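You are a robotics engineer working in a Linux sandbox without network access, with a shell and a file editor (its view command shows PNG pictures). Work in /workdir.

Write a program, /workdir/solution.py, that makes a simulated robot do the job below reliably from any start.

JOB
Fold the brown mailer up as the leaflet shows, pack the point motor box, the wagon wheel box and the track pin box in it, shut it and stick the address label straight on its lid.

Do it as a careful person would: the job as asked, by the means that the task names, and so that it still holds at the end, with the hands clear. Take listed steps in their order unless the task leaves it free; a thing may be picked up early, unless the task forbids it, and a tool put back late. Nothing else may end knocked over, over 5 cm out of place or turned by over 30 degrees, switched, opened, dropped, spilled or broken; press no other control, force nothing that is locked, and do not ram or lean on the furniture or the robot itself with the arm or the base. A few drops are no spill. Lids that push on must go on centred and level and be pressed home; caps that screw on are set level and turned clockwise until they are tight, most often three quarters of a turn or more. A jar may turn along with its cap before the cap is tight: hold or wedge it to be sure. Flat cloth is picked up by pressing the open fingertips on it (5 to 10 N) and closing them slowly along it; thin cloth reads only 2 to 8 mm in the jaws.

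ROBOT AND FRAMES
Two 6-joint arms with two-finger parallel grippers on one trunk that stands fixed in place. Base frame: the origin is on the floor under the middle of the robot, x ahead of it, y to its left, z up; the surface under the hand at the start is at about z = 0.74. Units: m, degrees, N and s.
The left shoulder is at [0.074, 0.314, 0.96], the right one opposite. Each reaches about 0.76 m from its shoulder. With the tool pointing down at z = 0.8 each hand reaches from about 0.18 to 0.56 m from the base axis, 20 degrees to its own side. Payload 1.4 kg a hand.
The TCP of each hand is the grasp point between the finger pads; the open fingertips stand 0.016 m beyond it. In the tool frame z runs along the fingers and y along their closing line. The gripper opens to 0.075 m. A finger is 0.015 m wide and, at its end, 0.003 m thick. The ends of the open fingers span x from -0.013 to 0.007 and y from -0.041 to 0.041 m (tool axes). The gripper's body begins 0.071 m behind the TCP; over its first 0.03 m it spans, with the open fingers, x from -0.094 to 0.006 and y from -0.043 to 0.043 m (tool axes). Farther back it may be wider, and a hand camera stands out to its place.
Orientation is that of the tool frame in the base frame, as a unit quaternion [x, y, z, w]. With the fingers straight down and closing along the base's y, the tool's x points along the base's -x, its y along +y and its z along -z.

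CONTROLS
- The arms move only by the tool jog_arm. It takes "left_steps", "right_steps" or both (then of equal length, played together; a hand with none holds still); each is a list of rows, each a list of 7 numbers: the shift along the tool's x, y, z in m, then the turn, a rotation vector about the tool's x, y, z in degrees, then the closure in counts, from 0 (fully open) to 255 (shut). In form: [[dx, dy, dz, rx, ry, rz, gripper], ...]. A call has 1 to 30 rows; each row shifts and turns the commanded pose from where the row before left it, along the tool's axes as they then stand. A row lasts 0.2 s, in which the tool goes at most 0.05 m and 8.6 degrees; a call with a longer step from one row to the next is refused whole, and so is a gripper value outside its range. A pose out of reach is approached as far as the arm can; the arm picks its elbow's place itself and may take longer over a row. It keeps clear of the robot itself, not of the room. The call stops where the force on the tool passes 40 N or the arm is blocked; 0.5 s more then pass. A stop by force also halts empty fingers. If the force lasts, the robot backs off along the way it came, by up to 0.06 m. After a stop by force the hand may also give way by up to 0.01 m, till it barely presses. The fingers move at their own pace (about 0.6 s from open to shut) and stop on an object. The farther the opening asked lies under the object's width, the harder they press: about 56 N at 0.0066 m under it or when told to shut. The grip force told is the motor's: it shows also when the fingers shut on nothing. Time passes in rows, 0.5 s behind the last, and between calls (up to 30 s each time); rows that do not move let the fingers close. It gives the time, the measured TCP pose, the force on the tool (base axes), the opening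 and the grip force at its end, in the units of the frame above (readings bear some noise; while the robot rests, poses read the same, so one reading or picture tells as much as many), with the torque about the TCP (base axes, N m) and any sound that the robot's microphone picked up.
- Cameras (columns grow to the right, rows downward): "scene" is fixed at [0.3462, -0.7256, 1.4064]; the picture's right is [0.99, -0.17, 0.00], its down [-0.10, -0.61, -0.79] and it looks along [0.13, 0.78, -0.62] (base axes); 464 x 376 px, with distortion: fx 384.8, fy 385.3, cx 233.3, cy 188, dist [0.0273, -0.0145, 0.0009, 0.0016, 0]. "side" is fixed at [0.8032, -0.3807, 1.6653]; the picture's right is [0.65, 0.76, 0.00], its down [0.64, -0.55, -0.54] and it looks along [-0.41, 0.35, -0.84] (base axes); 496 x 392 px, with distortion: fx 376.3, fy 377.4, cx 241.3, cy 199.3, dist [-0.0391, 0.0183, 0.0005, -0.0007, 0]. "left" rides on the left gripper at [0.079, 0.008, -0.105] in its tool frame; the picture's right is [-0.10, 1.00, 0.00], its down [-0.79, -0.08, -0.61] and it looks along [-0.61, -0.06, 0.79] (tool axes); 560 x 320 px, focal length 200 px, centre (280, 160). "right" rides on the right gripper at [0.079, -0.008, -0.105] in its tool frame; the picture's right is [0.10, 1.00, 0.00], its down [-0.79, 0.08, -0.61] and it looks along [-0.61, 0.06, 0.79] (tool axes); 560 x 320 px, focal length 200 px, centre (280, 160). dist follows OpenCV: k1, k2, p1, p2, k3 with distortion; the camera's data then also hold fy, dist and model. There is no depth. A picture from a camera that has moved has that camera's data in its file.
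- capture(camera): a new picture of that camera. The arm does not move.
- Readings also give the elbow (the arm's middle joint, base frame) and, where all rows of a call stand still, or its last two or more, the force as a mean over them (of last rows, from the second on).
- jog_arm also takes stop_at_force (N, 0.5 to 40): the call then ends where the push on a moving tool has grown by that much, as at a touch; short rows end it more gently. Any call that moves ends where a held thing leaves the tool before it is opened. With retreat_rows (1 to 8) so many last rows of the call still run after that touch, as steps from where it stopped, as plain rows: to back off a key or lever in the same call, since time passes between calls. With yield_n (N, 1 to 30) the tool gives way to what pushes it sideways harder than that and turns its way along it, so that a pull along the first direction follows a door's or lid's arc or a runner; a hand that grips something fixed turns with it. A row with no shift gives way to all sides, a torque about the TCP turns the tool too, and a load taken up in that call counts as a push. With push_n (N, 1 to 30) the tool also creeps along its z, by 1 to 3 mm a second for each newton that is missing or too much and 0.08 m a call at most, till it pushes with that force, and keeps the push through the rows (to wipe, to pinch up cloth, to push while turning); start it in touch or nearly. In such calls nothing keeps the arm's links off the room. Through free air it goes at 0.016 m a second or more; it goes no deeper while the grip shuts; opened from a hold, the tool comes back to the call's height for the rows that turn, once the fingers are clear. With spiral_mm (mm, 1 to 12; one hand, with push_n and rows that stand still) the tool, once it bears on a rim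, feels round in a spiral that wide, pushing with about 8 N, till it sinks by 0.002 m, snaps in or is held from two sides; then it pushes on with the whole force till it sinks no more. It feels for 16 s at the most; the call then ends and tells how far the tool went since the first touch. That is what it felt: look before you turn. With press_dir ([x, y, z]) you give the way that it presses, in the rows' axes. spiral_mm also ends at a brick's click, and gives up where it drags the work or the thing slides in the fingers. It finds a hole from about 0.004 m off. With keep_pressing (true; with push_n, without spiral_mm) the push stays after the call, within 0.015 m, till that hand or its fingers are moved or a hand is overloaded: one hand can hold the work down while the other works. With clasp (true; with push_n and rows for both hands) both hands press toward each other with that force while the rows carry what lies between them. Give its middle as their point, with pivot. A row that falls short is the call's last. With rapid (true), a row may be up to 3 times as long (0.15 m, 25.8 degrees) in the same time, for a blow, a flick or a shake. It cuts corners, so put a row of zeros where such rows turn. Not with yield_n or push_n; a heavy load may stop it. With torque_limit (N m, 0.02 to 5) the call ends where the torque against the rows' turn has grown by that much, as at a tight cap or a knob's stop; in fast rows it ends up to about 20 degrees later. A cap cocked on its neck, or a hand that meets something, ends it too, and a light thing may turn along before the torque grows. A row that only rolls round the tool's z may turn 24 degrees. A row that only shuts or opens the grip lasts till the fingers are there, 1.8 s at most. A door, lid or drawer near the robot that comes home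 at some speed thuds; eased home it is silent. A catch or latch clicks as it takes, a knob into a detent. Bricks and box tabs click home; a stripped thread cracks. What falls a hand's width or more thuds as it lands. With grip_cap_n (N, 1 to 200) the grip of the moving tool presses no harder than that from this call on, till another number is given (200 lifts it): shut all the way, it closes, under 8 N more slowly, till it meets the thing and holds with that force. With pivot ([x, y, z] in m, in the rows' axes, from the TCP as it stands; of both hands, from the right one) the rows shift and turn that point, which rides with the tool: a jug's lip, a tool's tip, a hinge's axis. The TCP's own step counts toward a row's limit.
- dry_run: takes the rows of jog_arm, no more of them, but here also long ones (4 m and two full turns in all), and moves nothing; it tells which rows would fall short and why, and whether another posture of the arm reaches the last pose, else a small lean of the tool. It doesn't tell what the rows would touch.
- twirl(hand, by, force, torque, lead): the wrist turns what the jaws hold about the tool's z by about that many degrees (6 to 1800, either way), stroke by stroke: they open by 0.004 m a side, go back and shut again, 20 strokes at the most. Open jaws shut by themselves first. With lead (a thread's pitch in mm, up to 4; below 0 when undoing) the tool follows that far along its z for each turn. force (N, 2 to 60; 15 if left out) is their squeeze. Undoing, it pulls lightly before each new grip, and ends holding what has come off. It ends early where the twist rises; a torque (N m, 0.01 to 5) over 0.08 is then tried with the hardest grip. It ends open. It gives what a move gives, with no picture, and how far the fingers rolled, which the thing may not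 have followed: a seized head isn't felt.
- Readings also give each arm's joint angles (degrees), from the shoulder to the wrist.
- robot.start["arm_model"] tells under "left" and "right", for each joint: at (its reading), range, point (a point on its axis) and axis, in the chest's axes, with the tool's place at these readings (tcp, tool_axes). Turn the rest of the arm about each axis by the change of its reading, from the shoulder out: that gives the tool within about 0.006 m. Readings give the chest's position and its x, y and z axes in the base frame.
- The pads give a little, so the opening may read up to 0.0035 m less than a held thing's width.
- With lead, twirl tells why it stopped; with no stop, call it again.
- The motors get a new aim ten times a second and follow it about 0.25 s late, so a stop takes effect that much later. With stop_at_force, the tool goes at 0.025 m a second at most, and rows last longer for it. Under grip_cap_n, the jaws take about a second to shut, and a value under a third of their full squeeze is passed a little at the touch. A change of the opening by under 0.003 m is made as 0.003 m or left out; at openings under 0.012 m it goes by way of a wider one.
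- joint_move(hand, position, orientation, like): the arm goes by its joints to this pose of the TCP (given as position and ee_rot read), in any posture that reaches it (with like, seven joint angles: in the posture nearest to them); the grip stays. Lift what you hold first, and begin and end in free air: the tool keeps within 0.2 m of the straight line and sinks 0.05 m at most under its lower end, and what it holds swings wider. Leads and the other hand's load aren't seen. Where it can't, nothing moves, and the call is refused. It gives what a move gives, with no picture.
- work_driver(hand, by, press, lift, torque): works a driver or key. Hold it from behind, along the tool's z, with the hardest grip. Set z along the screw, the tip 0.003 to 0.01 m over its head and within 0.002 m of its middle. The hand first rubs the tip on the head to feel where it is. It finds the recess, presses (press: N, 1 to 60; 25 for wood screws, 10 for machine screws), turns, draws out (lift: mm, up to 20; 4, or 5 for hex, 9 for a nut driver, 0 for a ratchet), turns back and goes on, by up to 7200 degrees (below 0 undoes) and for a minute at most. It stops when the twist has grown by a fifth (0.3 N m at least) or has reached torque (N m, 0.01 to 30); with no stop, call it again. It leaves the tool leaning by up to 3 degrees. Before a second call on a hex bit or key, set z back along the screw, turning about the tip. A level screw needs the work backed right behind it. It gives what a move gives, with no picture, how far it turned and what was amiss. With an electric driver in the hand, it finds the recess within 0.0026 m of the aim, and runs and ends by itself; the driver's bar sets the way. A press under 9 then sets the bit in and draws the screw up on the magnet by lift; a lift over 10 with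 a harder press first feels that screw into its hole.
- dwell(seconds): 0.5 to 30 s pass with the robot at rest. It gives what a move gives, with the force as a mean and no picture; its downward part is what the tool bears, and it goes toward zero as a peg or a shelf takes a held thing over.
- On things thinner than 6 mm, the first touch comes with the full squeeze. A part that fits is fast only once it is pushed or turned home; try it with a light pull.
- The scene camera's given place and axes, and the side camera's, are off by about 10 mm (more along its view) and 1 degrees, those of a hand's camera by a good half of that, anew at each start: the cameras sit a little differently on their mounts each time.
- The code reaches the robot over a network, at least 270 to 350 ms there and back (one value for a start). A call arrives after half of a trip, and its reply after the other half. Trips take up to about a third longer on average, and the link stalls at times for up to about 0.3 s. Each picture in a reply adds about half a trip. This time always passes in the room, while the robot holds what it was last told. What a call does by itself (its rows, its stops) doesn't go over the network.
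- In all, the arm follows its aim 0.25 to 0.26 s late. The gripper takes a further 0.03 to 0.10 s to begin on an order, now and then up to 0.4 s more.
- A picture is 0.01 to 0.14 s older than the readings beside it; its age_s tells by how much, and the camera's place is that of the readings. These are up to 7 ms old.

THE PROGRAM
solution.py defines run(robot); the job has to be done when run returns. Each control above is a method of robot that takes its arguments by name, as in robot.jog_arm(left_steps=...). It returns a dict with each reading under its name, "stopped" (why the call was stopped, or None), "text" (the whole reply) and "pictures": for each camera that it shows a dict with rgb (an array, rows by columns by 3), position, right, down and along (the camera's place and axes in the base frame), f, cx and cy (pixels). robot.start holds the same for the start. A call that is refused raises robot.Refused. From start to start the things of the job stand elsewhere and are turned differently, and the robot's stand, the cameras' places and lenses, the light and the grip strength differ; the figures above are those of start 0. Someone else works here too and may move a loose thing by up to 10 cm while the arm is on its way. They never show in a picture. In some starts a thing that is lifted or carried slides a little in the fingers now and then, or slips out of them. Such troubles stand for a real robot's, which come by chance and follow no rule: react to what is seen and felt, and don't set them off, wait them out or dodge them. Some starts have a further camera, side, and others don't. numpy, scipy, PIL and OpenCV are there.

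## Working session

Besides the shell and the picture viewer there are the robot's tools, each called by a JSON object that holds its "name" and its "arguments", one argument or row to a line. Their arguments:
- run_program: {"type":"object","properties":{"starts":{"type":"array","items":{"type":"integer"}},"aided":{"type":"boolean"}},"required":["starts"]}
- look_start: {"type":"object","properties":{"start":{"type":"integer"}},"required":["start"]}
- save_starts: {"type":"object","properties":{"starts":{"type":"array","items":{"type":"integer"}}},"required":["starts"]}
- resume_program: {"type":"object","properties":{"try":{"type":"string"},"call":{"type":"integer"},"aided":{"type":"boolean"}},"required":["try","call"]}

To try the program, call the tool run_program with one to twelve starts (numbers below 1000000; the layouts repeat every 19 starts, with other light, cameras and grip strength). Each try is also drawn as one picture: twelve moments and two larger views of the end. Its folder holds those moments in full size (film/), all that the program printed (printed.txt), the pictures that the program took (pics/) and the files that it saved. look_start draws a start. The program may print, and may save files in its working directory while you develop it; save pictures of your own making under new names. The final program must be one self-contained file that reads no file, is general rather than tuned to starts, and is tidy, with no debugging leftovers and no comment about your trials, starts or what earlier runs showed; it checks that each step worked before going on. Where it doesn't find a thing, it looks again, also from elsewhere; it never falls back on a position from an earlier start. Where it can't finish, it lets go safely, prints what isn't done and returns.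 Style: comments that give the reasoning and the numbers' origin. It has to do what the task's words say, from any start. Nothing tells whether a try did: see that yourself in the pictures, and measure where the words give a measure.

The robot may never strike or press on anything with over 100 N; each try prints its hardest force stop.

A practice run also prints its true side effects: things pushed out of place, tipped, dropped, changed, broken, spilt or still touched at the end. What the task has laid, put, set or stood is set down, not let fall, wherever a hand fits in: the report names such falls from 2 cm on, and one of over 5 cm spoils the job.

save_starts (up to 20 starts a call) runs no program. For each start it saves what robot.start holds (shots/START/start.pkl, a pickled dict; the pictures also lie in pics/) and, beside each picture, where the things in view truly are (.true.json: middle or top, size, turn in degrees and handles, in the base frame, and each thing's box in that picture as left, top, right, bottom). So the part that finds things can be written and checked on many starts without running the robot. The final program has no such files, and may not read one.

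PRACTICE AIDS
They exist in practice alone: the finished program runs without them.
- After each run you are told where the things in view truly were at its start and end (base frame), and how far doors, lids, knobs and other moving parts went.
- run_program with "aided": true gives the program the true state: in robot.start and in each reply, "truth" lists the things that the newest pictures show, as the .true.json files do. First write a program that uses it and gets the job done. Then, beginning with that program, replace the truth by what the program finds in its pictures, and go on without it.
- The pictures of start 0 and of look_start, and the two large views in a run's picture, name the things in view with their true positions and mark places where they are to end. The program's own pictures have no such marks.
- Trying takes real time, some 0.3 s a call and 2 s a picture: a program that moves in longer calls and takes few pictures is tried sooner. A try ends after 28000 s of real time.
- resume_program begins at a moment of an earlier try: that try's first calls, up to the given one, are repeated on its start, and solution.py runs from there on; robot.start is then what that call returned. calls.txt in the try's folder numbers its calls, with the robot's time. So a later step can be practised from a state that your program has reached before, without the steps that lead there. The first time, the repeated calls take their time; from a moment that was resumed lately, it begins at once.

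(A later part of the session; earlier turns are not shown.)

```bash
cd /workdir; cat src/h_sides.py src/i_pack.py
```

```text
# ---------------------------------------------------------------- the double side walls

def side_angles(hand, outer, roll):
    """A side wall with its outer leaf at `outer`, and its two upper creases bent by `roll` in all."""
    return {hand + " outer": outer, hand + " top": roll / 2, hand + " inner": roll / 2}


def on_leaf(hand, angles, x, r, z=0.0):
    """A point of a side wall's inner leaf, r from its crease and z over its underside, in the mailer's frame."""
    return carry(unfold(angles)[hand + " inner"], (x, SIDE[hand] * (HALF_Y + WALL + STRIP + r), z))


def leaf_flap(job, hand):
    """The inner leaf is taken near its front end, where the hand's body clears the upright lid."""
    return Flap(job, hand + " inner", hand, -36, SIDE[hand] * (HALF_Y + WALL + STRIP), 0, SIDE[hand], INNER)


def scoop_key(hand, point, depth=0.0):
    """The hand, 30 mm open and leaning outward, with its outer pad so deep under a point of the mailer's frame."""
    k = SIDE[hand]
    return fork(point, -32 * k, 0, 0, TIP + (0, 15 * k, -depth))


def lift_side(job, hand, x=-15):
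    """Scoop the nipped leaf up, pinch it and stand the whole wall up once, so that a finger will get behind it."""
    rig, k = job.rig, SIDE[hand]
    edge = on_leaf(hand, job.angles, x, INNER)

    def beside(out, up=0):
        return job.frame @ scoop_key(hand, (x, edge[1] + k * out, max(edge[2] - 10, 1.5) + up))

    def held(outer, roll, pitch=24):
        point = on_leaf(hand, side_angles(hand, outer, roll), x, INNER - 20, CARD / 2)
        return job.frame @ fork(point, -k * (90 - outer - roll), pitch)

    job.approach(hand, lambda: beside(13, 12), 30)
    rig.skim(hand, beside(9))
    way = [(on_leaf(hand, side_angles(hand, outer, roll), x, INNER), depth) for outer, roll, depth in ((0, 16, 9), (3, 26, 11), (6, 38, 15))]
    rig.go(hand, beside(-5), *(job.frame @ scoop_key(hand, *step) for step in way if step[0][2] > edge[2]), held(10, 48, 0), speed=50)
    rig.grasp(hand, 0)
    rig.go(hand, held(20, 42, 5), held(40, 30, 12), held(60, 24), held(75, 20), held(90, 16), speed=70, slack=15)
    rig.go(hand, held(75, 18), held(60, 20), held(48, 22), speed=80)
    job.expect(side_angles(hand, 42, 21))
    job.release(hand, 25, 35)
    job.see(hand, {hand + " outer": (0, 60), hand + " top": (0, 30)}, least=2)


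# The inner fingertip's way as it rolls a side wall in: the outer leaf's angle, the roll, the hand's
# lean outward, and how far from its crease the inner leaf is pushed.
ROLL = ((27, 14, 48, 30), (45, 20, 50, 26), (65, 22, 50, 26), (85, 25, 50, 30), (90, 30, 50, 45), (90, 35, 48, 58),
        (90, 55, 38, 62), (90, 75, 26, 64), (90, 95, 16, 65), (90, 115, 12, 66), (90, 135, 8, 66), (90, 150, 4, 66),
        (90, 165, 0, 64), (90, 173, 0, 61), (90, 180, 0, 59))


def roll_key(hand, outer, roll, lean, r):
    """Pose and opening; toward the end the outer finger backs the outer leaf, so that the jaws' forces cancel."""
    k = SIDE[hand]
    point = on_leaf(hand, side_angles(hand, outer, roll), -13, r, -1 if roll > 60 else -3)
    opening = min(OPEN, (95.5 - k * point[1]) / cosd(lean)) if roll > 80 else np.interp(outer, (27, 65), (45, OPEN))
    return fork(point, -k * lean, 25, 0, TIP - (0, k * opening / 2, 0)), opening


def roll_side(job, hand):
    rig = job.rig

    def key(step, out=0):
        T, opening = roll_key(hand, *step)
        return job.frame @ pose((0, SIDE[hand] * out, 0)) @ T, opening

    job.approach(hand, lambda: key(ROLL[0], 25)[0], 45)
    rig.go(hand, *map(key, ROLL[:10]), speed=60)
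    job.expect(side_angles(hand, 90, 115))
    rig.go(hand, *map(key, ROLL[10:12]), speed=50)
    rig.go(hand, *map(key, ROLL[12:]), speed=20)
    rig.grasp(hand, 7, may_stop=True)
    job.expect(side_angles(hand, 90, 180))
    rig.grasp(hand, 16, may_stop=True)


def wall_key(job, hand, z=40, x=-13, pitch=25, on=TIP):
    """Astride a finished side wall."""
    return job.frame @ fork((x, SIDE[hand] * 89.9, z), 0, pitch, 0, on)


def grip_wall(job, hand):
    job.approach(hand, lambda: wall_key(job, hand, 95), 24)
    job.rig.go(hand, wall_key(job, hand))
    job.rig.settle(hand)
    job.rig.pinch(hand, 5, 13)
    job.busy.add(hand)


def leave_wall(job, hand):
    job.rig.grasp(hand, 20, may_stop=True)
    job.rig.go(hand, wall_key(job, hand, 100), slack=20)
    job.busy.discard(hand)


def move_tray(job, goal):
    grip_wall(job, "left")
    carry_along(job, "left", lambda: wall_key(job, "left"), goal)
    leave_wall(job, "left")


def hold_back_up(job):
    """Hold the back wall upright to within a degree or so: leaning in, it would bar the inner leaves' way."""
    if "left" not in job.busy:
        job.hold("left", [(0, 130), (-15, 150)], 10, [ear_key(job, job.angles["back"], 0), ear_key(job, 90, 49)], [{}, {"back": 90}])
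    key, angle = stroke(job, 91, (110, 28), (49, 46, 52, 55, 43))
    job.lift("left")
    for _ in range(3):
        job.see(ranges={"back": (70, 97)}, least=2, doubt=0.8)
        if abs(job.angles["back"] - 89.7) < 1:
            break
        angle += np.clip(89.7 - job.angles["back"], -8, 8)
        job.rig.go("right", raised(key(angle), -1), speed=30, slack=15)
    if abs(job.angles["back"] - 89.7) > 3:
        raise Trouble("the back wall does not stand upright")


def seat_wall(job, hand):
    """Press a side wall down until its tabs are home in the floor.

    The palm bears on the wall's top, while the nearly shut fingers keep the inner leaf over its slots.
    """
    rig = job.rig

    def key(z):
        return wall_key(job, hand, z, 22, 40, TIP + (3, 0, 16))

    rig.go(hand, key(16), speed=50)
    rig.settle(hand)
    rig.grasp(hand, 0, grip_cap_n=5)
    rig.go(hand, key(4), speed=30)
    rig.bear(hand, 21)
    job.expect(side_angles(hand, 90, 180))
    rig.go(hand, (key(12), 12), (key(14), 24), may_stop=True, grip_cap_n=200)
    rig.go(hand, (key(25), 30), key(90), may_stop=True)


def fold_side(job, hand, steady):
    """Roll a side wall in over the ears; `steady` has the other hand take its hold."""
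    outer, top, inner = side_angles(hand, 0, 0)

    def gape():
        return on_leaf(hand, job.angles, 0, INNER)[2]

    def act():
        if other_hand(hand) not in job.busy:
            steady()
        if gape() < 5:
            nip(job, leaf_flap(job, hand), 39)      # farther than other flaps, for two creases share the bend
        if job.angles[outer] < 28 and gape() >= 4:
            lift_side(job, hand)
        if job.angles[outer] >= 28:
            roll_side(job, hand)
            seat_wall(job, hand)

    def check():
        """A wall whose tabs are not home springs open."""
        held = "right" in job.busy or hand == "right"
        if not held and job.angles["back"] > 50:
            job.expect({"back": 39})
        job.see(hand, {**({} if held else {"back": (28, 94)}), outer: (0, 94), top: (0, 96)}, least=2)
        return job.angles[outer] > 84 and job.angles[top] > 82

    job.insist(f"rolling the {hand} side wall in", act, check)
    job.expect(side_angles(hand, 90, 180))


def side_station(job, hand, y):
    """Close to the robot, where a hand can lean outward, and with room beside the wall for it."""
    k = SIDE[hand]
    hands = [(scoop_key(hand, (-15, 257 * k, 1.5)), 30), (pose((0, 25 * k, 0)) @ roll_key(hand, *ROLL[0])[0], 45),
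             (inverse(job.frame) @ leaf_flap(job, hand).key(INNER, 12, 6, 0, TIP + (0, 37 * k, 0)), 75)]
    return job.station((360, y, 0), (14, 40, 5), [{"back": 90}], hands)


def fold_sides(job):
    def hold_back():
        shift_mailer(job, lambda: side_station(job, "left", -10), drag)
        hold_back_up(job)

    def hold_left():
        grip_wall(job, "left")
        if "right" in job.busy:
            job.release("right")
        job.park("right")
        carry_along(job, "left", lambda: wall_key(job, "left"), side_station(job, "right", 10))

    fold_side(job, "left", hold_back)
    B_MARK(job, "left")
    fold_side(job, "right", hold_left)
    if "left" in job.busy:
        leave_wall(job, "left")
    B_MARK(job, "tray")


# ---------------------------------------------------------------- packing

CORNER = np.array([8.0, 0.0, 16.0])     # the fingertip's lowest corner when the hand is pitched forward


def box_grips(job, box, base):
    """Ways to carry a box, the plainest first: (pick pose on the box's top, pose in the mailer, width between the jaws).

    The fingers end 2.5 mm above the box's underside, so that it can be set on a wider one.
    """
    length, width, height = box.size
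    sides = [(a, length, width) for a in (0, 180)] + [(a, width, length) for a in (90, 270) if length < OPEN - 12]

    @cache
    def laid(pitch, along, across):
        grips = [(fork((off, 0, 2.5), 0, pitch, 0, CORNER), level(min(48.5 - along / 2, 18), 0, facing, base))
                 for facing in (0, -12) for off in (0, 10, 20, -10) if abs(off) < along / 2 - 9]
        return max(((job.rating("left", [(job.frame @ raised(place @ grip, up), job.mailer) for up in (0, 90 - base)], across + 12,
                                tuple("fingers " + n for n in ("floor", *(b.name for b in job.boxes))), 6), grip, place)
                    for grip, place in grips), key=lambda r: r[0])

    # Jaws that close askew turn the light box straight; that serves where the arm is at full stretch.
    for skew, (yaw, along, across), pitch in product((0, 14, -14, 26, -26), sides, (34, 40, 28, 46, 20)):
        room, grip, place = laid(pitch, along, across)
        if not skew or across < 55:
            yield room, level(0, 0, yaw + skew, -height) @ grip, place, grip, across, min(across + 22 + abs(skew) // 3, OPEN)


def take_box(job, box, base):
    """Pick a box up; returns its place in the mailer and the hand's pose on its underside."""
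    rig, arm = job.rig, job.arms["left"]
    for _ in range(3):
        before, rated = box.frame, []
        for room, key, *rest in box_grips(job, box, base):
            if not rated or room > max(r[0] for r in rated):
                keys = [(raised(box.frame @ key, up), job.mailer) for up in (0, 55)]
                rated.append((min(room, job.rating("left", keys, rest[-1], ("fingers board", "fingers " + box.name), 6)), key, *rest))
                if rated[-1][0] >= 6:
                    break
        room, key, place, grip, across, opening = max(rated, key=lambda r: r[0])
        B_LOG("    grip", round(room), box.name, yaw_of(key) - 180, key[2, 2], across)
        job.approach("left", lambda: raised(box.frame @ key, 55), opening, thing=box)
        if np.linalg.norm(gap(before, box.frame)) < 25:
            break
    rig.go("left", raised(box.frame @ key, 20), slack=12)
    rig.settle("left")
    job.spot(box, "left")
    rig.go("left", raised(box.frame @ key, 7), speed=50, slack=12)
    rig.settle("left")
    under = raised(box.frame @ key, -2.5)       # the open fingertips feel what the box lies on
    rig.touch("left", under, CORNER, 5)
    rig.go("left", box.frame @ key, speed=25, slack=12)
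    rig.pinch("left", across - 5, across + 3, grip_cap_n=15)     # the full squeeze would crush such thin card
    return place, grip, across


def put_box(job, box, place, grip, across):
    rig, arm, height = job.rig, job.arms["left"], box.size[2]
    turned = level(0, 0, 0 if across == box.size[1] else 90, height)
    arm.load, box.frame = (box.solid, inverse(grip) @ turned), None
    rig.go("left", raised(arm.true(arm.aim_q), 45), slack=20)
    job.approach("left", lambda: raised(job.frame @ place @ grip, 95 - place[2, 3]), 0)
    if arm.opening < across - 5:
        raise Trouble("it has slipped out of the fingers")
    # It may have slid in the fingers; the hand's camera shows by how much.
    held = arm.now() @ arm.load[1]
    if box.find([rig.look("left")], held, rise=2):
        B_LOG("    slid", 0, gap(held, box.frame)[[0, 1, 2, 5]], box.quality)
        grip = grip @ inverse(arm.now()) @ pose(np.clip(held[:3, 3] - box.frame[:3, 3], -15, 15)) @ arm.now()
    box.frame = None
    for up, speed in ((86 - place[2, 3], 120), (12, 120), (-1, 30)):
        rig.go("left", raised(job.frame @ place @ grip, up), speed=speed)
        if up > 0:
            rig.settle("left")
    arm.load, box.frame = None, job.frame @ place @ turned
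    rig.grasp("left", min(across + 12, OPEN), grip_cap_n=200)
    rig.go("left", raised(job.frame @ place @ grip, 90 - place[2, 3]))


def pack_box(job, box, base):
    arm = job.arms["left"]

    def act():
        job.spot(box, "left", fixed=True)
        place, grip, across = take_box(job, box, base)
        taken = arm.true(arm.aim_q)
        try:
            put_box(job, box, place, grip, across)
        except Trouble:
            if arm.load and arm.opening > across - 5:       # still in the fingers: it is set back, not dropped
                job.travel("left", raised(taken, 45))
                job.rig.go("left", taken, speed=50, slack=20)
            raise

    def check():
        job.approach("left", lambda: job.frame @ tool((-20, 45, 150), (10, -10), -75), OPEN)
        job.spot(box, "left")
        return (abs(carry(inverse(job.frame), box.frame[:3, 3]) - (0, 0, 35)) < (40, 70, 30)).all()

    job.insist(f"packing the {box.name}", act, check)
    job.boxes.remove(box)


def pack(job):
    """The hand is too wide to lay the boxes side by side; stacked, the largest lowest, they stay 20 mm under the lid."""
    job.park("right")
    shift_mailer(job, lambda: closing_station(job), move_tray)
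    base = CARD
    for box in job.boxes[:]:
        pack_box(job, box, base)
        base += box.size[2]
        B_MARK(job, box.name.split()[1])
```

```bash
cd /workdir; cat src/j_close.py src/k_label.py src/l_run.py
```

```text
# ---------------------------------------------------------------- closing

LID_X = HALF_X + WALL               # the lid's crease on the flat blank
TUCK_X = LID_X + LID
WINGS = [hand + " wing" for hand in HANDS]


def wing_key(job, hand, lid, wing):
    """On a wing from its tip and slightly from outside; this one grip serves to turn both wing and lid."""
    k = SIDE[hand]
    panel = job.mailer.folded({"lid": lid, hand + " wing": wing}).panel(hand + " wing")
    return panel @ astride((LID_X + 62, k * (LID_Y + 43), CARD / 2), (-cosd(33), -k * sind(33), 0), (-sind(33), k * cosd(33), 0))


def fold_wings(job):
    """Turn both wings in and lower the lid until they stand inside the side walls, which then hold them."""
    rig = job.rig

    def key(hand, lid=None, wing=None):
        return wing_key(job, hand, job.angles["lid"] if lid is None else lid, job.angles[hand + " wing"] if wing is None else wing)

    def sweep(lid, wing):
        ends = [(job.angles["lid"], lid)] + [(job.angles[name], job.angles[name] if wing is None else wing) for name in WINGS]
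        steps = np.linspace(*np.transpose(ends), 2 + int(np.ptp(ends, axis=1).max() / 5))[1:]
        rig.both({hand: [key(hand, step[0], step[1 + i]) for step in steps] for i, hand in enumerate(HANDS)}, 120, 15)
        job.expect(dict(zip(("lid", *WINGS), steps[-1])))

    def act():
        shift_mailer(job, lambda: closing_station(job), move_tray)
        for hand in HANDS:
            job.approach(hand, lambda: withdrawn(key(hand), 45), 30, ranges={"lid": job.angles["lid"] + np.array([-8, 8])})
            job.busy.add(hand)
        rig.both({hand: [key(hand)] for hand in HANDS}, 80)
        for hand in HANDS:
            rig.pinch(hand, 0.8, 4.5)
        if job.angles["lid"] < 12:
            sweep(62, None)         # so that the lid will rest at some 30 degrees, and keep the wings in
        sweep(10, None)
        sweep(10, 90.5)
        sweep(41, 90.3)
        rig.play({hand: [(arm.aim_q, 24)] for hand, arm in job.arms.items()}, may_stop=True)
        rig.both({hand: [withdrawn(key(hand), 45)] for hand in HANDS}, 80, 15)
        job.busy.clear()
        job.expect({"lid": 36, **dict.fromkeys(WINGS, 87)})

    def check():
        job.see("left", {"lid": (-8, 60), **dict.fromkeys(WINGS, (-4, 96))}, least=3, doubt=3)
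        return min(job.angles[name] for name in WINGS) > 76 and job.angles["lid"] > 20

    job.insist("turning the wings in", act, check)


def tuck_key(job, lid, tuck):
    """On the tuck flap from its left edge, so that the last joint turns it."""
    return job.mailer.folded({"lid": lid, "tuck": tuck}).panel("tuck") @ astride((TUCK_X + 44, 62, CARD / 2), (0, -1, 0), (1, 0, 0))


def crease_tuck(job):
    """Bend the tuck flap until it stands at about 50 degrees; a right fingertip keeps the lid from giving way."""
    rig = job.rig

    def prop(back):
        point = carry(unfold({**job.angles, "lid": job.angles["lid"] + 1})["lid"], (LID_X + 30, -35, -back))
        return job.frame @ tool(point, (0, 30), 90, CORNER + (0, 2, 0))

    def beside():
        """The wrist does not turn as far back as the flap stands; the closing jaws gather it in."""
        keys = [tuck_key(job, job.angles["lid"], tuck) for tuck in (job.angles["tuck"], max(job.angles["tuck"], 14))]
        return pose(keys[0][:3, 3], keys[1][:3, :3])

    def act():
        job.approach("right", lambda: prop(20), 0)
        rig.go("right", prop(0), speed=40)
        rig.settle("right")
        job.busy.add("right")
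        tuck = max(job.angles["tuck"], 14)
        job.approach("left", lambda: withdrawn(beside(), 40), 40, like=(10, 50, 110, -50, 10, 110),
                     ranges={name: job.angles[name] + np.array([-8, 8]) for name in ("lid", "tuck")}, doubt=3)
        rig.go("left", beside(), (tuck_key(job, job.angles["lid"] + 2, tuck), 10), speed=60, slack=20)
        rig.pinch("left", 0.8, 4.5)
        job.expect({"lid": 38, "tuck": 54})
        rig.go("left", *(tuck_key(job, 38, a) for a in (*np.linspace(tuck, 98, 7)[1:], 84, 70, 54)), speed=70, slack=20)
        job.release("left", 25, 40)
        rig.go("right", prop(30))
        job.busy.clear()
        job.expect({"lid": 38, "tuck": 48})

    def check():
        job.see("left", {"lid": (20, 70), "tuck": (-10, 90)}, least=2)
        return job.angles["tuck"] > 32

    job.insist("creasing the tuck flap", act, check)


def vee_key(job, lid, tuck, r=54.0, off=3.0, lean=None, opening=None):
    """The left hand's open fingertips: one on the tuck flap, r from its crease, and one so far off the lid.

    With lean and opening given, only the fingertip on the lid is kept in place.
    """
    panels = unfold({"back": 90, "lid": lid, "tuck": tuck})
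    on_tuck, on_lid = carry(panels["tuck"], (TUCK_X + r, 20, 0)), carry(panels["lid"], (TUCK_X - 36, 20, -off))
    point, finger = (on_tuck, -1) if lean is None else (on_lid, 1)
    if lean is None:
        span, normal = on_lid - on_tuck, panels["lid"][:3, 2]
        lean = max(0, np.degrees(np.arctan2(span[2], span[0])))
        opening = np.clip(span @ normal / (normal @ (cosd(lean), 0, sind(lean))), 0 if tuck > 70 else 58, OPEN)
    R = turn((0, -lean, 0)) @ fork((0, 0, 0), 0, 25, -90)[:3, :3]
    return job.frame @ pose(point - R @ (CORNER + (0, finger * opening / 2, 0)), R), opening


def tuck_tip(job):
    """How far the tuck flap's tip is inside the front wall, and how far above it."""
    x, _, z = carry(unfold(job.angles)["tuck"], (TUCK_X + 68, 0, 0))
    return x + HALF_X - CARD / 2, z - WALL


def tucked(job):
    inside, above = tuck_tip(job)
    return above < -3 and (inside > -4 or job.angles["lid"] > 83)     # a flap left outside holds the lid at 75


def tuck_in(job):
    """Bend the tuck flap to 120 degrees, at which its tip passes inside the front wall, and lower the lid.

    The light mailer slides back under this push until it meets a right fingertip. The lid gives way too,
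    and the left fingertip slips on the flap, so each step is watched.
    """
    rig, arm = job.rig, job.arms["left"]

    def behind(back, z=64):
        return job.frame @ pose((HALF_X + 4 + back, -22, z), turn((0, 10, 0))) @ fork((0, 0, 0), 0, 52, 90, CORNER)

    def look(lid, tuck):
        job.expect({"lid": lid, "tuck": tuck})
        job.see("left", {"lid": (34, 76), "tuck": (tuck - 30, tuck + 14)}, least=3, doubt=3)

    def steer(push, most, off, *way):
        """Lead the spot of the flap that the fingertip is on to where it lies at these angles.

        The command leads the hand by some 12 mm, mostly for the joints' friction; `push` is the share of that which is kept.
        """
        finger, flap = CORNER - (0, arm.opening / 2, 0), job.mailer.panel("tuck")
        r = np.clip(carry(inverse(flap), carry(arm.now(), finger))[0] - TUCK_X, 20, 58)
        lead = carry(between(arm.now(), arm.true(arm.aim_q), push), finger) - carry(flap, (TUCK_X + r, 20, 0))
        B_LOG("    steer", 0, r, lead, np.array(tuck_tip(job)))
        rig.go("left", *((pose(lead) @ T, w) for T, w in (vee_key(job, *step, min(r, most), off) for step in way)), speed=50, slack=15)
        look(*way[-1])

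    job.approach("right", lambda: behind(10, 90), 0)
    rig.go("right", behind(10), job.arms["right"].pressing(behind(0), -job.frame[:3, 0]), speed=50)
    job.busy.add("right")
    lid, tuck = job.angles["lid"], job.angles["tuck"]
    job.approach("left", lambda: vee_key(job, lid - 1, tuck - 15)[0], vee_key(job, lid - 1, tuck - 15)[1])
    job.busy.add("left")
    keys = [vee_key(job, *step) for step in np.linspace((lid + 2, tuck), (51, 92), 4)]
    rig.go("left", *((arm.pressing(T, 1.5 * job.frame[:3, 0]), w) for T, w in keys), speed=50, slack=15)
    look(52, 90)
    for _ in range(5):
        steer(1, 58, 3, (job.angles["lid"] - 3, job.angles["tuck"] + 8), (46, min(job.angles["tuck"] + 32, 122)))
        if tuck_tip(job)[0] > 6:
            break
    for off in (-2, -5, -8):    # now the other fingertip leads; let go too early, the tip would spring out over the wall
        if tuck_tip(job)[0] > 2 and tuck_tip(job)[1] > -13:
            steer(0.3, 36, off, ((job.angles["lid"] + 67) / 2, 118), (67, 112))
    if not tucked(job):
        raise Trouble("the flap's tip does not get inside the front wall")
    rig.go("right", behind(10), withdrawn(behind(15), 70), slack=30)
    rig.go("left", *(vee_key(job, a, 112, 36, 0, lean, w) for a, lean, w in ((69, 22, 58), (71, 12, OPEN))), speed=50, slack=15)
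    job.expect({"lid": 70, "tuck": 100})
    job.busy.discard("right")
    job.park("right")
    rig.go("left", *(vee_key(job, a, 90, 36, 0, (90 - a) / 2, OPEN) for a in (77, 84, 90)), speed=50, slack=15)
    job.expect({"lid": 86, "tuck": 90})
    job.lift("left")


def press_lid(job):
    """The flap's friction holds the lid wherever it is left, so its front edge is pressed down onto the walls."""
    def key(z):
        return job.frame @ tool((-38, 0, z), (12, -12))

    job.approach("left", lambda: key(110), 0)
    job.rig.go("left", key(TOP + 8), key(TOP), speed=40)
    job.rig.bear("left", 10)
    job.expect({"lid": 91})
    job.lift("left")


def closing_station(job):
    """Far enough out for the hands to lie level beside the lid, and near enough to reach behind it."""
    return job.station((468, -10, 0), (5, 12, 2))


def close(job):
    def act():
        if not tucked(job):
            tuck_in(job)
        press_lid(job)

    def check():
        job.see("left", {"lid": (25, 94), "tuck": (20, 110)}, least=2)
        return job.angles["lid"] > 88 and tucked(job)

    fold_wings(job)
    B_MARK(job, "wings")
    crease_tuck(job)
    B_MARK(job, "tuck")
    job.insist("shutting the lid", act, check)
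    job.expect({"lid": 91, "tuck": 90})
    B_MARK(job, "shut")


# ---------------------------------------------------------------- the label

GRIP_X = -31.0      # where the fingertips take the label, from its middle: 9 mm in from its free end
PLACE = level(0, -20, 0, TOP)       # where the leaflet has it: upright, a little right of the lid's middle


def label_key(frame, x, z, grip):
    """The right hand with its fingertips at (x, z) of a label's frame, diving steeply and skewed in the jaws' plane."""
    dive, skew, camera = grip
    return frame @ pose((x, 0, z), turn((0, dive, 0)) @ turn((0, 0, skew))) @ astride((0, 0, 0), (1, 0, 0), (0, camera, 0))


def on_feeder(job):
    """The label is there if its place is much brighter than the feeder's top behind it."""
    patches = [carry(job.label.frame, block(x, (-20, -10, 0, 10, 20), [0])) for x in ((0, 10, 20, 30), (55, 65, 75, 85))]
    for camera in job.cameras("right"):
        view = job.rig.look(camera)
        if all(view.sees(patch).mean() > 0.6 for patch in patches):
            label, top = (np.percentile(view.sample(view.pixels(p[view.sees(p)])[None], view.light), 70) for p in patches)
            B_LOG("    feeder", 0, camera, label - top)
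            return label - top > 0.35
    raise Trouble("the feeder is hidden")


def peel_label(job):
    """Pinch the label's free end and draw it up and off; returns the grip."""
    rig, label, arm = job.rig, job.label, job.arms["right"]
    job.spot(label, "right", fixed=True)

    def room(grip):
        return min(job.rating("right", [(label_key(frame, x, z, grip), job.mailer) for x, z in way], opening,
                              ("fingers label", *FINGERS_ON_CARD), 6, 8)
                   for frame, way, opening in ((label.frame, ((-60, 5), (GRIP_X, 0), (-70, 95)), 20),
                                               (job.frame @ PLACE, ((-15, 60), (GRIP_X, 6), (-70, 20)), 6)))

    grip = max(((dive, skew, camera) for skew in (0, 12, -12, 24, -24) for dive in (45, 52, 38) for camera in (-1, 1)), key=room)
    B_LOG("    grip", round(room(grip)) - 9 * (grip != (45, 0, -1)), grip)
    job.approach("right", lambda: label_key(label.frame, -66, 8, grip), 20, thing=label)
    rig.go("right", label_key(label.frame, -50, 0, grip))
    rig.settle("right")
    job.spot(label, "right")
    rig.go("right", label_key(label.frame, GRIP_X, 0, grip), speed=40)
    rig.settle("right")
    rig.grasp("right", 0)
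    rig.go("right", *(label_key(label.frame, x, z, grip) for x, z in ((GRIP_X - 4, 12), (-48, 35), (-72, 95))), speed=40, slack=20)
    if on_feeder(job):
        raise Trouble("the fingers have missed it")
    # It hangs from the fingers with its glue bare, and must touch nothing on its way.
    arm.load = Solid([block((GRIP_X, 25), (-32, 32), (-70, 0))]), inverse(label_key(np.eye(4), GRIP_X, 0, grip))
    return grip


def lay_label(job, grip):
    """The hanging far end touches first; the rest is laid down after it, and held while the fingers slide off the glue."""
    rig = job.rig

    def key(x, z):
        return label_key(job.frame @ PLACE, GRIP_X + x, z, grip)

    # The label hangs some 65 degrees steep from fingers that dive at 45; each degree more brings its end 1 mm nearer.
    lead = grip[0] - 34
    job.approach("right", lambda: key(0, 90), 0)
    job.arms["right"].load = None
    job.busy.add("right")
    rig.go("right", key(lead, 62), speed=40)
    rig.settle("right")
    rig.go("right", *(key(lead * share, z) for share, z in ((1, 42), (0.65, 30), (0.25, 16), (0, 6))), speed=40)
    job.hold("left", [(x, PLACE[1, 3]) for x in (22, 30)], 8, [key(0, 6), key(-21, 5)], z=TOP)
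    rig.grasp("right", 6, may_stop=True)
    rig.go("right", key(-9, 5), key(-21, 5), speed=20)
    rig.go("right", key(-43, 20), speed=40)
    job.busy.clear()
    job.lift("left")


def label_on_lid(job):
    """The label's frame if it is seen on the lid, where it is all that is not brown."""
    stuck = Thing("label", lambda view: -brown(view), slab_marks(80, 60, 0, (1, 3, 6)), job.label.solid.pieces, TOP, None, [0])
    views = [job.rig.look(camera) for camera in ("right", *job.rig.fixed)]
    return stuck.frame if stuck.find(views, job.frame @ PLACE) else None


def smooth_label(job):
    """Press it on from the end that sticks to the end that is free; the fingers do not slide, which would ruck it."""
    def key(x, z, pitch):
        return job.frame @ PLACE @ fork((x, 0, z), 0, pitch, 0, CORNER)

    pitch = job.feasible("right", [(p, [(key(x, 12, p), job.mailer) for x in (30, -30)]) for p in (10, 20, 30, 40)], 36)
    job.approach("right", lambda: key(30, 30, pitch), 36)
    job.rig.go("right", key(30, 6, pitch))
    job.rig.touch("right", key(30, 0, pitch), CORNER, 8)
    for before, x in ((30, 15), (15, 0), (0, -15), (-15, -30)):
        pressed = job.arms["right"].pressing(key(x, 0, pitch), -8 * UP)
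        job.rig.go("right", key(before, 16, pitch), key(x, 16, pitch), key(x, 1, pitch), pressed, pressed, speed=50)
    job.lift("right")


def stick_label(job):
    def act():
        if job.label.frame is None or on_feeder(job):
            lay_label(job, peel_label(job))
        smooth_label(job)

    def check():
        job.park("left")
        job.approach("right", lambda: job.frame @ PLACE @ tool((-10, 0, 60), (20, 0)), OPEN)
        place = label_on_lid(job)
        B_LOG("    label", 0, place is not None and gap(job.frame @ PLACE, place))
        return place is not None

    job.insist("sticking the label on", act, check, 3)
    job.park()
    B_MARK(job, "stuck")


# ---------------------------------------------------------------- the job

STEPS = (("finding the blank", survey), ("folding its ends up", fold_ends), ("rolling its sides in", fold_sides),
         ("packing the boxes", pack), ("shutting the lid", close), ("sticking the label on", stick_label))


def run(robot):
    job = Job(robot)
    for done, (_, step) in enumerate(STEPS):
        try:
            step(job)
        except Exception as why:    # whatever it is, the hands must still let go
            print(f"Given up ({why}). Not done: {', '.join(name for name, _ in STEPS[done:])}.")
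            try:
                job.let_go()
            except (Trouble, robot.Refused) as trouble:
                print(f"The hands could not be taken away: {trouble}")
            return
    print("The mailer is folded, packed, shut and labelled.")
```

```bash
cd /workdir; cat src/d_see.py
```

```text
# ---------------------------------------------------------------- seeing the mailer

def covers(name, points, slack=0.3):
    """Which of these flat points lie on a panel."""
    outline = PANELS[name][3]
    sides = unit(np.roll(outline, -1, 0) - outline) @ [[0, -1], [1, 0]]
    return (sides @ points.T - (outline * sides).sum(1)[:, None]).max(0) < slack


def rim_points(spacing=5.0):
    """Points along every panel's outline: panel number, flat position, outward normal, and if it is a cut."""
    rows = []
    for k, (name, (parent, _, _, outline)) in enumerate(PANELS.items()):
        joined = [n for n in PANELS if n == parent or PANELS[n][0] == name or {n, name} == {"floor", "back"}]
        for a, b in zip(outline, np.roll(outline, -1, 0)):
            length = np.linalg.norm(b - a) - 4      # corners are left out: they blur
            count, along = int(np.ceil(length / spacing)), unit(b - a)
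            for i in range(count if length > 1 else 0):
                at, out = a + along * (2 + (i + 0.5) * length / count), np.array([along[1], -along[0]])
                if at[0] > -128 or abs(at[1]) > 13:     # not the front wall's thumb notch
                    rows.append((k, *at, 0, *out, 0, not any(covers(n, (at + out)[None])[0] for n in joined)))
    rows = np.array(rows)
    return rows[:, 0].astype(int), rows[:, 1:4], rows[:, 4:7], rows[:, 7] > 0


RIM_PANEL, RIM_AT, RIM_OUT, RIM_CUT = rim_points()


def hangs_on(panel, crease):
    return panel == crease or panel is not None and hangs_on(PANELS[panel][0], crease)


MOVED_BY = np.array([[hangs_on(p, c) for c in CREASES] for p in PANELS], float)
WHOLE = np.ones(len(PANELS), bool)


class Mailer:
    """Where the mailer is and how far each crease is folded."""

    def __init__(self, frame, angles=None):
        self.frame, self.angles = frame, {**dict.fromkeys(CREASES, 0.0), **(angles or {})}
        self.panels = np.array([frame @ T for T in unfold(self.angles).values()])

    def folded(self, angles):
        return Mailer(self.frame, {**self.angles, **angles})

    def panel(self, name):
        return self.panels[list(PANELS).index(name)]

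    def hits(self, eye, points):
        """How far along each ray from the eye through a point it meets each panel: 1 at the point, inf never."""
        out = np.full((len(PANELS), len(points)), np.inf)
        for k, (T, name) in enumerate(zip(self.panels, PANELS)):
            e, ray = carry(inverse(T), eye), (points - eye) @ T[:3, :3]
            for z in (0.3, CARD - 0.3):
                t = (z - e[2]) / np.where(abs(ray[:, 2]) < 1e-9, 1e-9, ray[:, 2])
                out[k] = np.minimum(out[k], np.where(covers(name, e[:2] + t[:, None] * ray[:, :2]) & (t > 0), t, np.inf))
        return out.T

    def outline_in(self, view, panels):
        """These panels' rim points in sight: index, place, pixel, steps out and along, the cut's width, and the way to card behind."""
        rim = np.flatnonzero(panels[RIM_PANEL])
        T = self.panels[RIM_PANEL[rim]]
        R, eye = T[:, :3, :3], view.pose[:3, 3]
        low = np.einsum("nij,nj->ni", R, RIM_AT[rim]) + T[:, :3, 3]
        out, up = np.einsum("nij,nj->ni", R, RIM_OUT[rim]), R[:, :, 2]
        # Of a cut's two lines the outline is the far one where the cut faces the camera.
        above, facing = ((eye - low) * up).sum(1) > CARD / 2, ((eye - low) * out).sum(1) > 0
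        X = low + up * CARD * (above != facing)[:, None]
        uv = view.pixels(X)
        along = view.pixels(X + np.cross(up, out)) - uv
        normal = unit(along) @ [[0, -1], [1, 0]]
        normal *= np.sign(((view.pixels(X + out) - uv) * normal).sum(1))[:, None]
        band = abs(((view.pixels(low + up * CARD) - view.pixels(low)) * normal).sum(1)) * facing * RIM_CUT[rim]
        scale = view.depth(X) / view.f[0]       # mm a pixel
        index = np.flatnonzero((view.depth(X) > 25) & view.shows(uv) & (np.linalg.norm(along, axis=1) * scale > 0.25))
        at, side = X[index], (normal[index] @ view.pose[:3, :2].T) * scale[index, None]
        inner, outer = np.split(self.hits(eye, np.r_[at - 0.5 * side, at + 3.5 * side]), 2)
        inner[np.arange(len(at)), RIM_PANEL[rim[index]]] = np.inf
        distance = np.linalg.norm(at - eye, axis=1)
        clear = (1 - inner.min(1)) * distance < 3.5
        beyond = np.minimum(outer.min(1), 1e6) - 1
        height = (((at + 3.5 * side - eye) * (1 + beyond[:, None]) + eye - low[index]) * up[index]).sum(1)
        beyond = np.where(abs(height - CARD / 2) < 5, 0, beyond * distance)     # card in the same plane makes no edge
        beyond, index = beyond[clear], index[clear]
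        band[band < 1.6] = 0        # a narrower cut drowns in the picture's blur
        X = np.where(band[:, None] > 0, low + up * CARD / 2, X)[index]
        return rim[index], X, view.pixels(X), normal[index], along[index], band[index], beyond


def peaks(score):
    """Place of each row's highest value, to a fraction of a sample, and that value."""
    k = np.clip(score.argmax(1), 1, score.shape[1] - 2)
    a, b, c = (score[np.arange(len(k)), k + i] for i in (-1, 0, 1))
    return k + np.clip(0.5 * (a - c) / np.minimum(a - 2 * b + c, -1e-6), -1, 1), b


def card_edges(view, mailer, reach, panels):
    """Look along the normals of the expected outline for the card's edges; says too how many were expected.

    A cut that faces the camera shows as a dark band, card before anything greyer as a step in
    redness, and card before other card as a step in brightness.
    """
    outline = mailer.outline_in(view, panels)
    keep = (outline[6] > 6) | (outline[5] > 0) & (outline[6] != 0)
    index, X, uv, normal, along, band, beyond = (a[keep] for a in outline)
    if not len(index):
        return index, X, uv, normal, 0
    stride = normal * np.clip(200 / view.depth(X), 1, 3)[:, None]      # close to the lens, look at least `reach` mm far
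    line = uv[:, None] + stride[:, None] * np.arange(-reach, reach + 0.01, 0.5)[:, None]

    def colour(offset, spread=(0.0,)):
        at = line + (normal * np.reshape(offset, (-1, 1)))[:, None]
        return sum(view.sample(at + s * along[:, None], view.even) for s in spread) / len(spread)

    def tint(c):
        return np.log(c[..., 0] / c[..., 2])

    flutes = (-2.8, -0.9, 0.9, 2.8)     # mm along the edge, to even out one flute
    inside, outside = colour(-band / 2 - 3), colour(band / 2 + 3)
    face, near, far = (colour(offset, flutes) for offset in (-band / 2 - 1, band / 2 - 1, band / 2 + 1))
    cut = np.sort([colour(0 * band, [s])[..., 1] for s in flutes], axis=0)[:2].mean(0)     # the hollows are dark
    # Card is about 0.46 redder than the table by this measure, whatever the light's cast.
    is_card, on_card = tint(inside) > 0.22, tint(outside) > 0.22
    dark = np.log(np.minimum(face[..., 1], far[..., 1]) / cut) / 0.14 * (band[:, None] > 0) * (is_card | on_card)
    step = abs(np.log(near[..., 1] / far[..., 1])) / 0.12 * on_card
    redder = (near - far) @ np.float32([1, 0, -1]) / (0.025 * (near + far)[..., 1]) * (tint(inside) - tint(outside) > 0.15)
    border = np.where(beyond[:, None] > 1e4, redder, step * (beyond[:, None] > 6)) * is_card
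    score = np.where(dark.max(1, keepdims=True) > 2.5, dark, np.maximum(dark, border))
    at, strength = peaks(score * view.shows(line - 3 * normal[:, None]) * view.shows(line + 3 * normal[:, None]))
    offset = 0.5 * at - reach
    ok = (strength > 1) & (abs(offset) < reach - 0.3)
    view.dbg = (np.where(band > 0, 0, np.where(beyond > 1e4, 1, 2)), offset, ok, uv, stride)
    return index[ok], X[ok], (uv + stride * offset[:, None])[ok], (stride / (stride ** 2).sum(1)[:, None])[ok], len(ok)


def fit_mailer(views, mailer, loose, creases=None, shake=None, reaches=(12, 7, 4, 2.5, 2.5), only=WHOLE):
    """Move the model until its outline lies on the card's edges in the views.

    loose: spreads of the frame's six freedoms; creases: spread of each angle that may change;
    shake: how far each camera may be off (mm, degrees). Returns the model with its support noted.
    """
    creases = creases or {}
    columns = [CREASES.index(c) for c in creases]
    shakes = [shake or ((2.0, 0.6) if view.hand else (1.0, 0.1)) for view in views]
    spread = np.r_[loose, list(creases.values()), np.repeat(shakes, 3)] + 1e-6
    x, first, told = np.zeros(len(spread)), 6 + len(columns), [v.pose for v in views]

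    def place():
        frame = pose(mailer.frame[:3, 3] + x[:3], turn(x[3:6]) @ mailer.frame[:3, :3])
        for i, (view, T) in enumerate(zip(views, told)):
            d = x[first + 6 * i:first + 6 * i + 6]
            view.pose = pose(T[:3, 3] + d[:3], turn(d[3:]) @ T[:3, :3])
        return Mailer(frame, {**mailer.angles, **{c: mailer.angles[c] + a for c, a in zip(creases, x[6:])}})

    for reach in reaches:
        model = place()
        found = [card_edges(v, model, reach, only) for v in views]
        panels = model.panels
        local = [np.einsum("nij,nj->ni", np.linalg.inv(panels)[RIM_PANEL[f[0]]], np.c_[f[1], np.ones(len(f[1]))]) for f in found]
        for _ in range(3):
            model = place()
            panels = model.panels
            rows, misses = [], []
            for i, (view, (index, _, seen, normal, _)) in enumerate(zip(views, found)):
                X = np.einsum("nij,nj->ni", panels[RIM_PANEL[index]], local[i])[:, :3]
                uv = view.pixels(X)
                pull = np.stack([((view.pixels(X + e) - uv) * normal).sum(1) for e in np.eye(3)], -1)
                J = np.zeros((len(X), len(x)))
                J[:, :3], J[:, 3:6] = pull, np.radians(np.cross(X - model.frame[:3, 3], pull))
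                for j, k in enumerate(columns):
                    _, point, axis, _ = PANELS[CREASES[k]]
                    lever = np.cross(X - carry(panels[k], point), pull) @ (panels[k][:3, :3] @ axis)
                    J[:, 6 + j] = np.radians(lever) * MOVED_BY[RIM_PANEL[index], k]
                J[:, first + 6 * i:first + 6 * i + 6] = -np.c_[pull, np.radians(np.cross(X - view.pose[:3, 3], pull))]
                rows.append(J)
                misses.append(((seen - uv) * normal).sum(1))
            J, miss = np.vstack(rows), np.concatenate(misses)
            width = reach / 4       # neighbouring points err alike, hence the generous 2.5 below
            weight = 1 / (1 + (miss / width) ** 2) / (2.5 * width) ** 2
            H = J.T @ (J * weight[:, None]) + np.diag(spread ** -2)
            x += np.linalg.solve(H, J.T @ (weight * miss) - x / spread ** 2)
    model = place()
    model.cameras = [v.pose for v in views]
    for view, T in zip(views, told):
        view.pose = T
    model.information = H
    model.doubt = dict(zip(("x", "y", "z", "roll", "pitch", "yaw", *creases), np.sqrt(np.diag(np.linalg.inv(H)))))
    model.met = int((abs(miss) < 1).sum())
    expected = sum(f[4] for f in found)
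    model.share, model.score = model.met / max(expected, 1), model.met - 0.35 * expected
    return model


def alike(crease, angle):
    """The two creases along a side wall's top are too close to tell apart, so they count as bent alike."""
    return dict.fromkeys((crease, crease.replace("top", "inner")), angle)


def moved_by(creases):
    return MOVED_BY[:, [CREASES.index(c) for c in creases]].any(1)


def blinded(view, mailer, panels):
    """The view with these panels' outline counted as hidden, so that no other panel can claim it."""
    view = copy(view)
    view.hidden = view.hidden.copy()
    _, _, uv, _, along, _, beyond = mailer.outline_in(view, panels)
    cv2.polylines(view.hidden, np.round(np.stack([uv - 2.5 * along, uv + 2.5 * along], 1)[beyond > 6]).astype(np.int32), False, 1, 2)
    return view


def support(views, mailer, panels):
    """Edges found where these panels have them, less a part of those expected."""
    total = 0.0
    for view in views:
        _, X, seen, normal, expected = card_edges(view, mailer, 3, panels)
        total += (1 / (1 + (((seen - view.pixels(X)) * normal).sum(1) / 1.2) ** 2)).sum() - 0.3 * expected
    return total


def measure(views, mailer, ranges):
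    """Fit the mailer's place, and the angles of the creases whose ranges are given, parents first.

    A fit that only slides downhill takes a wall's foot for its top, so each range is tried from end
    to end, once the rest of the mailer has shown exactly how the cameras stand.
    """
    views, names = [copy(view) for view in views], list(ranges)
    loose = {c: 1.5 for c in CREASES if mailer.panel(c)[2, 2] < 0.999 and c not in ranges}
    fit = fit_mailer(views, mailer, (6, 6, 0, 0, 0, 3), loose, only=~moved_by(names))
    fit.leads = {}
    if not ranges:
        return fit
    for view, found in zip(views, fit.cameras):
        view.pose = found
    leads = {}
    for i, name in enumerate(names):
        panels = moved_by([name]) & ~moved_by(names[i + 1:])
        angles = np.arange(ranges[name][0], ranges[name][1] + 0.1, 1 if panels.sum() > 3 or np.ptp(ranges[name]) < 30 else 2)
        rest = [blinded(view, fit, ~moved_by(names[i:])) for view in views]
        scores = np.array([support(rest, fit.folded(alike(name, a)), panels) for a in angles])
        scores += 4 * np.exp(-((angles - mailer.angles[name]) / 8) ** 2)       # where little is seen, the expected angle wins
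        best = angles[scores.argmax()]
        leads[name] = scores.max() - max([0, *scores[abs(angles - best) > 7]])
        fit = fit.folded(alike(name, best))
    fit = fit_mailer(views, fit, (1, 1, 0, 0, 0, 0.5), {**loose, **dict.fromkeys(names, 3)}, (0.7, 0.2), (4, 2.5, 2.5))
    fit.leads = leads
    return fit


# ---------------------------------------------------------------- calibration

def finger_edges(opening):
    """Points on the fingers' outline, its direction there, and the way out in the picture."""
    rows = []
    for s in (-1, 1):
        lines = [(0, 1, 8, 1), (1, 2, 12, 1)] + ([(3, 4, 8, -1)] if opening > 55 else [])
        for a, b, count, way in lines:
            for t in np.linspace(0.1, 0.85, count):
                point = FINGER[a] + (FINGER[b] - FINGER[a]) * t + (0, opening / 2, 0)
                rows.append((*point * (1, s, 1), *unit(FINGER[b] - FINGER[a]) * (1, s, 1), way * s, 0))
        rows += [(*(FINGER[0] * (1, 0.6, 1) + (0, opening / 2, 0)) * (1, s, 1), 0, 1, 0, 0, -1)] * 2
    return np.split(np.array(rows), (3, 6), axis=1)


def finger_offset(arm, views):
    """How far the camera sits off its told place on the hand, from where it sees the dark fingers."""
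    lines = []
    for view in views:
        X, along, way = finger_edges(view.opening)
        normal = unit(view.pixels(X + along, arm.lens) - view.pixels(X, arm.lens)) @ [[0, -1], [1, 0]]
        lines.append((view, X, normal * np.sign((normal * way).sum(1))[:, None]))

    def contrast(view, uv, normal):
        return view.sample(uv + 0.75 * normal)[..., 0] - view.sample(uv - 0.75 * normal)[..., 0]

    grid = np.stack(np.meshgrid(*[np.arange(-16.5, 17, 1.5)] * 3), -1).reshape(-1, 3)
    score = sum(np.tanh(contrast(v, v.pixels(X - grid[:, None], arm.lens), n) / 20).sum(1) for v, X, n in lines[:3])
    offset = grid[score.argmax()]
    for reach in (3, 2, 1.5):
        steps, rows, misses = np.arange(-reach, reach + 0.01, 0.25), [], []
        for view, X, normal in lines:
            uv, J = slopes(lambda d: view.pixels(X - d, arm.lens), offset)
            at, strength = peaks(contrast(view, uv[:, None] + normal[:, None] * steps[:, None], normal[:, None]))
            rows.append(np.einsum("ni,nij->nj", normal, J)[strength > 15])
            misses.append((0.25 * at - reach)[strength > 15])
        J, miss = np.vstack(rows), np.concatenate(misses)
        weight = 1 / (1 + (3 * miss / reach) ** 2)
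        offset = offset + np.linalg.solve(J.T @ (J * weight[:, None]) + 0.01 * np.eye(3), J.T @ (weight * miss))
    return offset


def sight(view, mailer):
    """The camera's pose in the flat blank's frame and its covariance, or None where the fit is poor."""
    told = view.pose
    for x, y in ((0, 0), (5, 0), (-5, 0), (0, 5), (0, -5)):     # the camera may point 6 degrees off
        view.pose = told @ shift((0, 0, 0, x, y, 0))
        fit = fit_mailer([view], mailer, np.zeros(6), shake=(20, 4), reaches=(22, 14, 14, 8, 4, 2.5, 2.5))
        view.pose = told
        if fit.met > 60 and fit.share > 0.62:
            return view, inverse(mailer.frame) @ fit.cameras[0], np.linalg.inv(fit.information[6:, 6:])
    return None


def calibrate(rig, sights, frame):
    """Fit the blank's place and the errors of arms and fixed cameras to all sightings of the blank."""
    fingers = {h: finger_offset(a, [s[0] for s in sights if s[0].hand == h]) for h, a in rig.arms.items()}
    spread = np.r_[ERROR_SPREAD, ERROR_SPREAD, 50, 50, 10]
    expected = np.zeros(len(spread))
    for i, hand in enumerate(HANDS):
        expected[24 * i + 18:24 * i + 21], spread[24 * i + 18:24 * i + 21] = fingers[hand], 0.3
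    mine = [s for s in sights if s[0].hand]
    weights = [rig.arms[s[0].hand].weight(s[0].q) for s in mine]
    play = np.diag(np.r_[0.8, 0.8, 0.5, 0.15, 0.15, 0.15] ** 2)     # backlash and the readings' rounding
    scales = [np.linalg.inv(np.linalg.cholesky(s[2] + play)) for s in mine]
    working = [arm.reach(tool((360, 100 * arm.side, TABLE), (10, -10 * arm.side)))[0] for arm in rig.arms.values()]

    def misses(x):
        out = []
        for (view, seen, _), weight, scale in zip(mine, weights, scales):
            arm, e = rig.arms[view.hand], x[24 * HANDS.index(view.hand):][:24]
            out.append(scale @ gap(arm.true(view.q, e, weight) @ view.rest @ arm.mount(e), frame @ level(*x[48:], 0) @ seen))
        for arm, q, e in zip(rig.arms.values(), working, (x[:24], x[24:48])):     # the fingertips lie only some mm from their reading
            out.append(gap(arm.chain(q)[0] @ pose(TIP), arm.true(q, e) @ pose(TIP)) * (0.3, 0.3, 0.2, 0, 0, 0))
        return np.array(out)

    x = expected.copy()
    for round_ in range(4):
        miss, J = slopes(misses, x)
        trust = np.repeat(1 / (1 + (miss ** 2).sum(1) / 20) if round_ else np.ones(len(miss)), 6)
        J = J.reshape(-1, len(x))
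        x -= np.linalg.solve(J.T @ (J * trust[:, None]) + np.diag(spread ** -2),
                             J.T @ (trust * miss.ravel()) + (x - expected) / spread ** 2)
    for i, hand in enumerate(HANDS):
        rig.arms[hand].errors = x[24 * i:24 * i + 24]
    frame = frame @ level(*x[48:], 0)
    for view, seen, _ in sights:
        if not view.hand:
            d = inverse(view.told) @ frame @ seen
            rig.fixed[view.name] = np.r_[d[:3, 3], turn_of(d)]
    rig.dbg = np.sqrt((miss ** 2).mean(1))
    return frame
```

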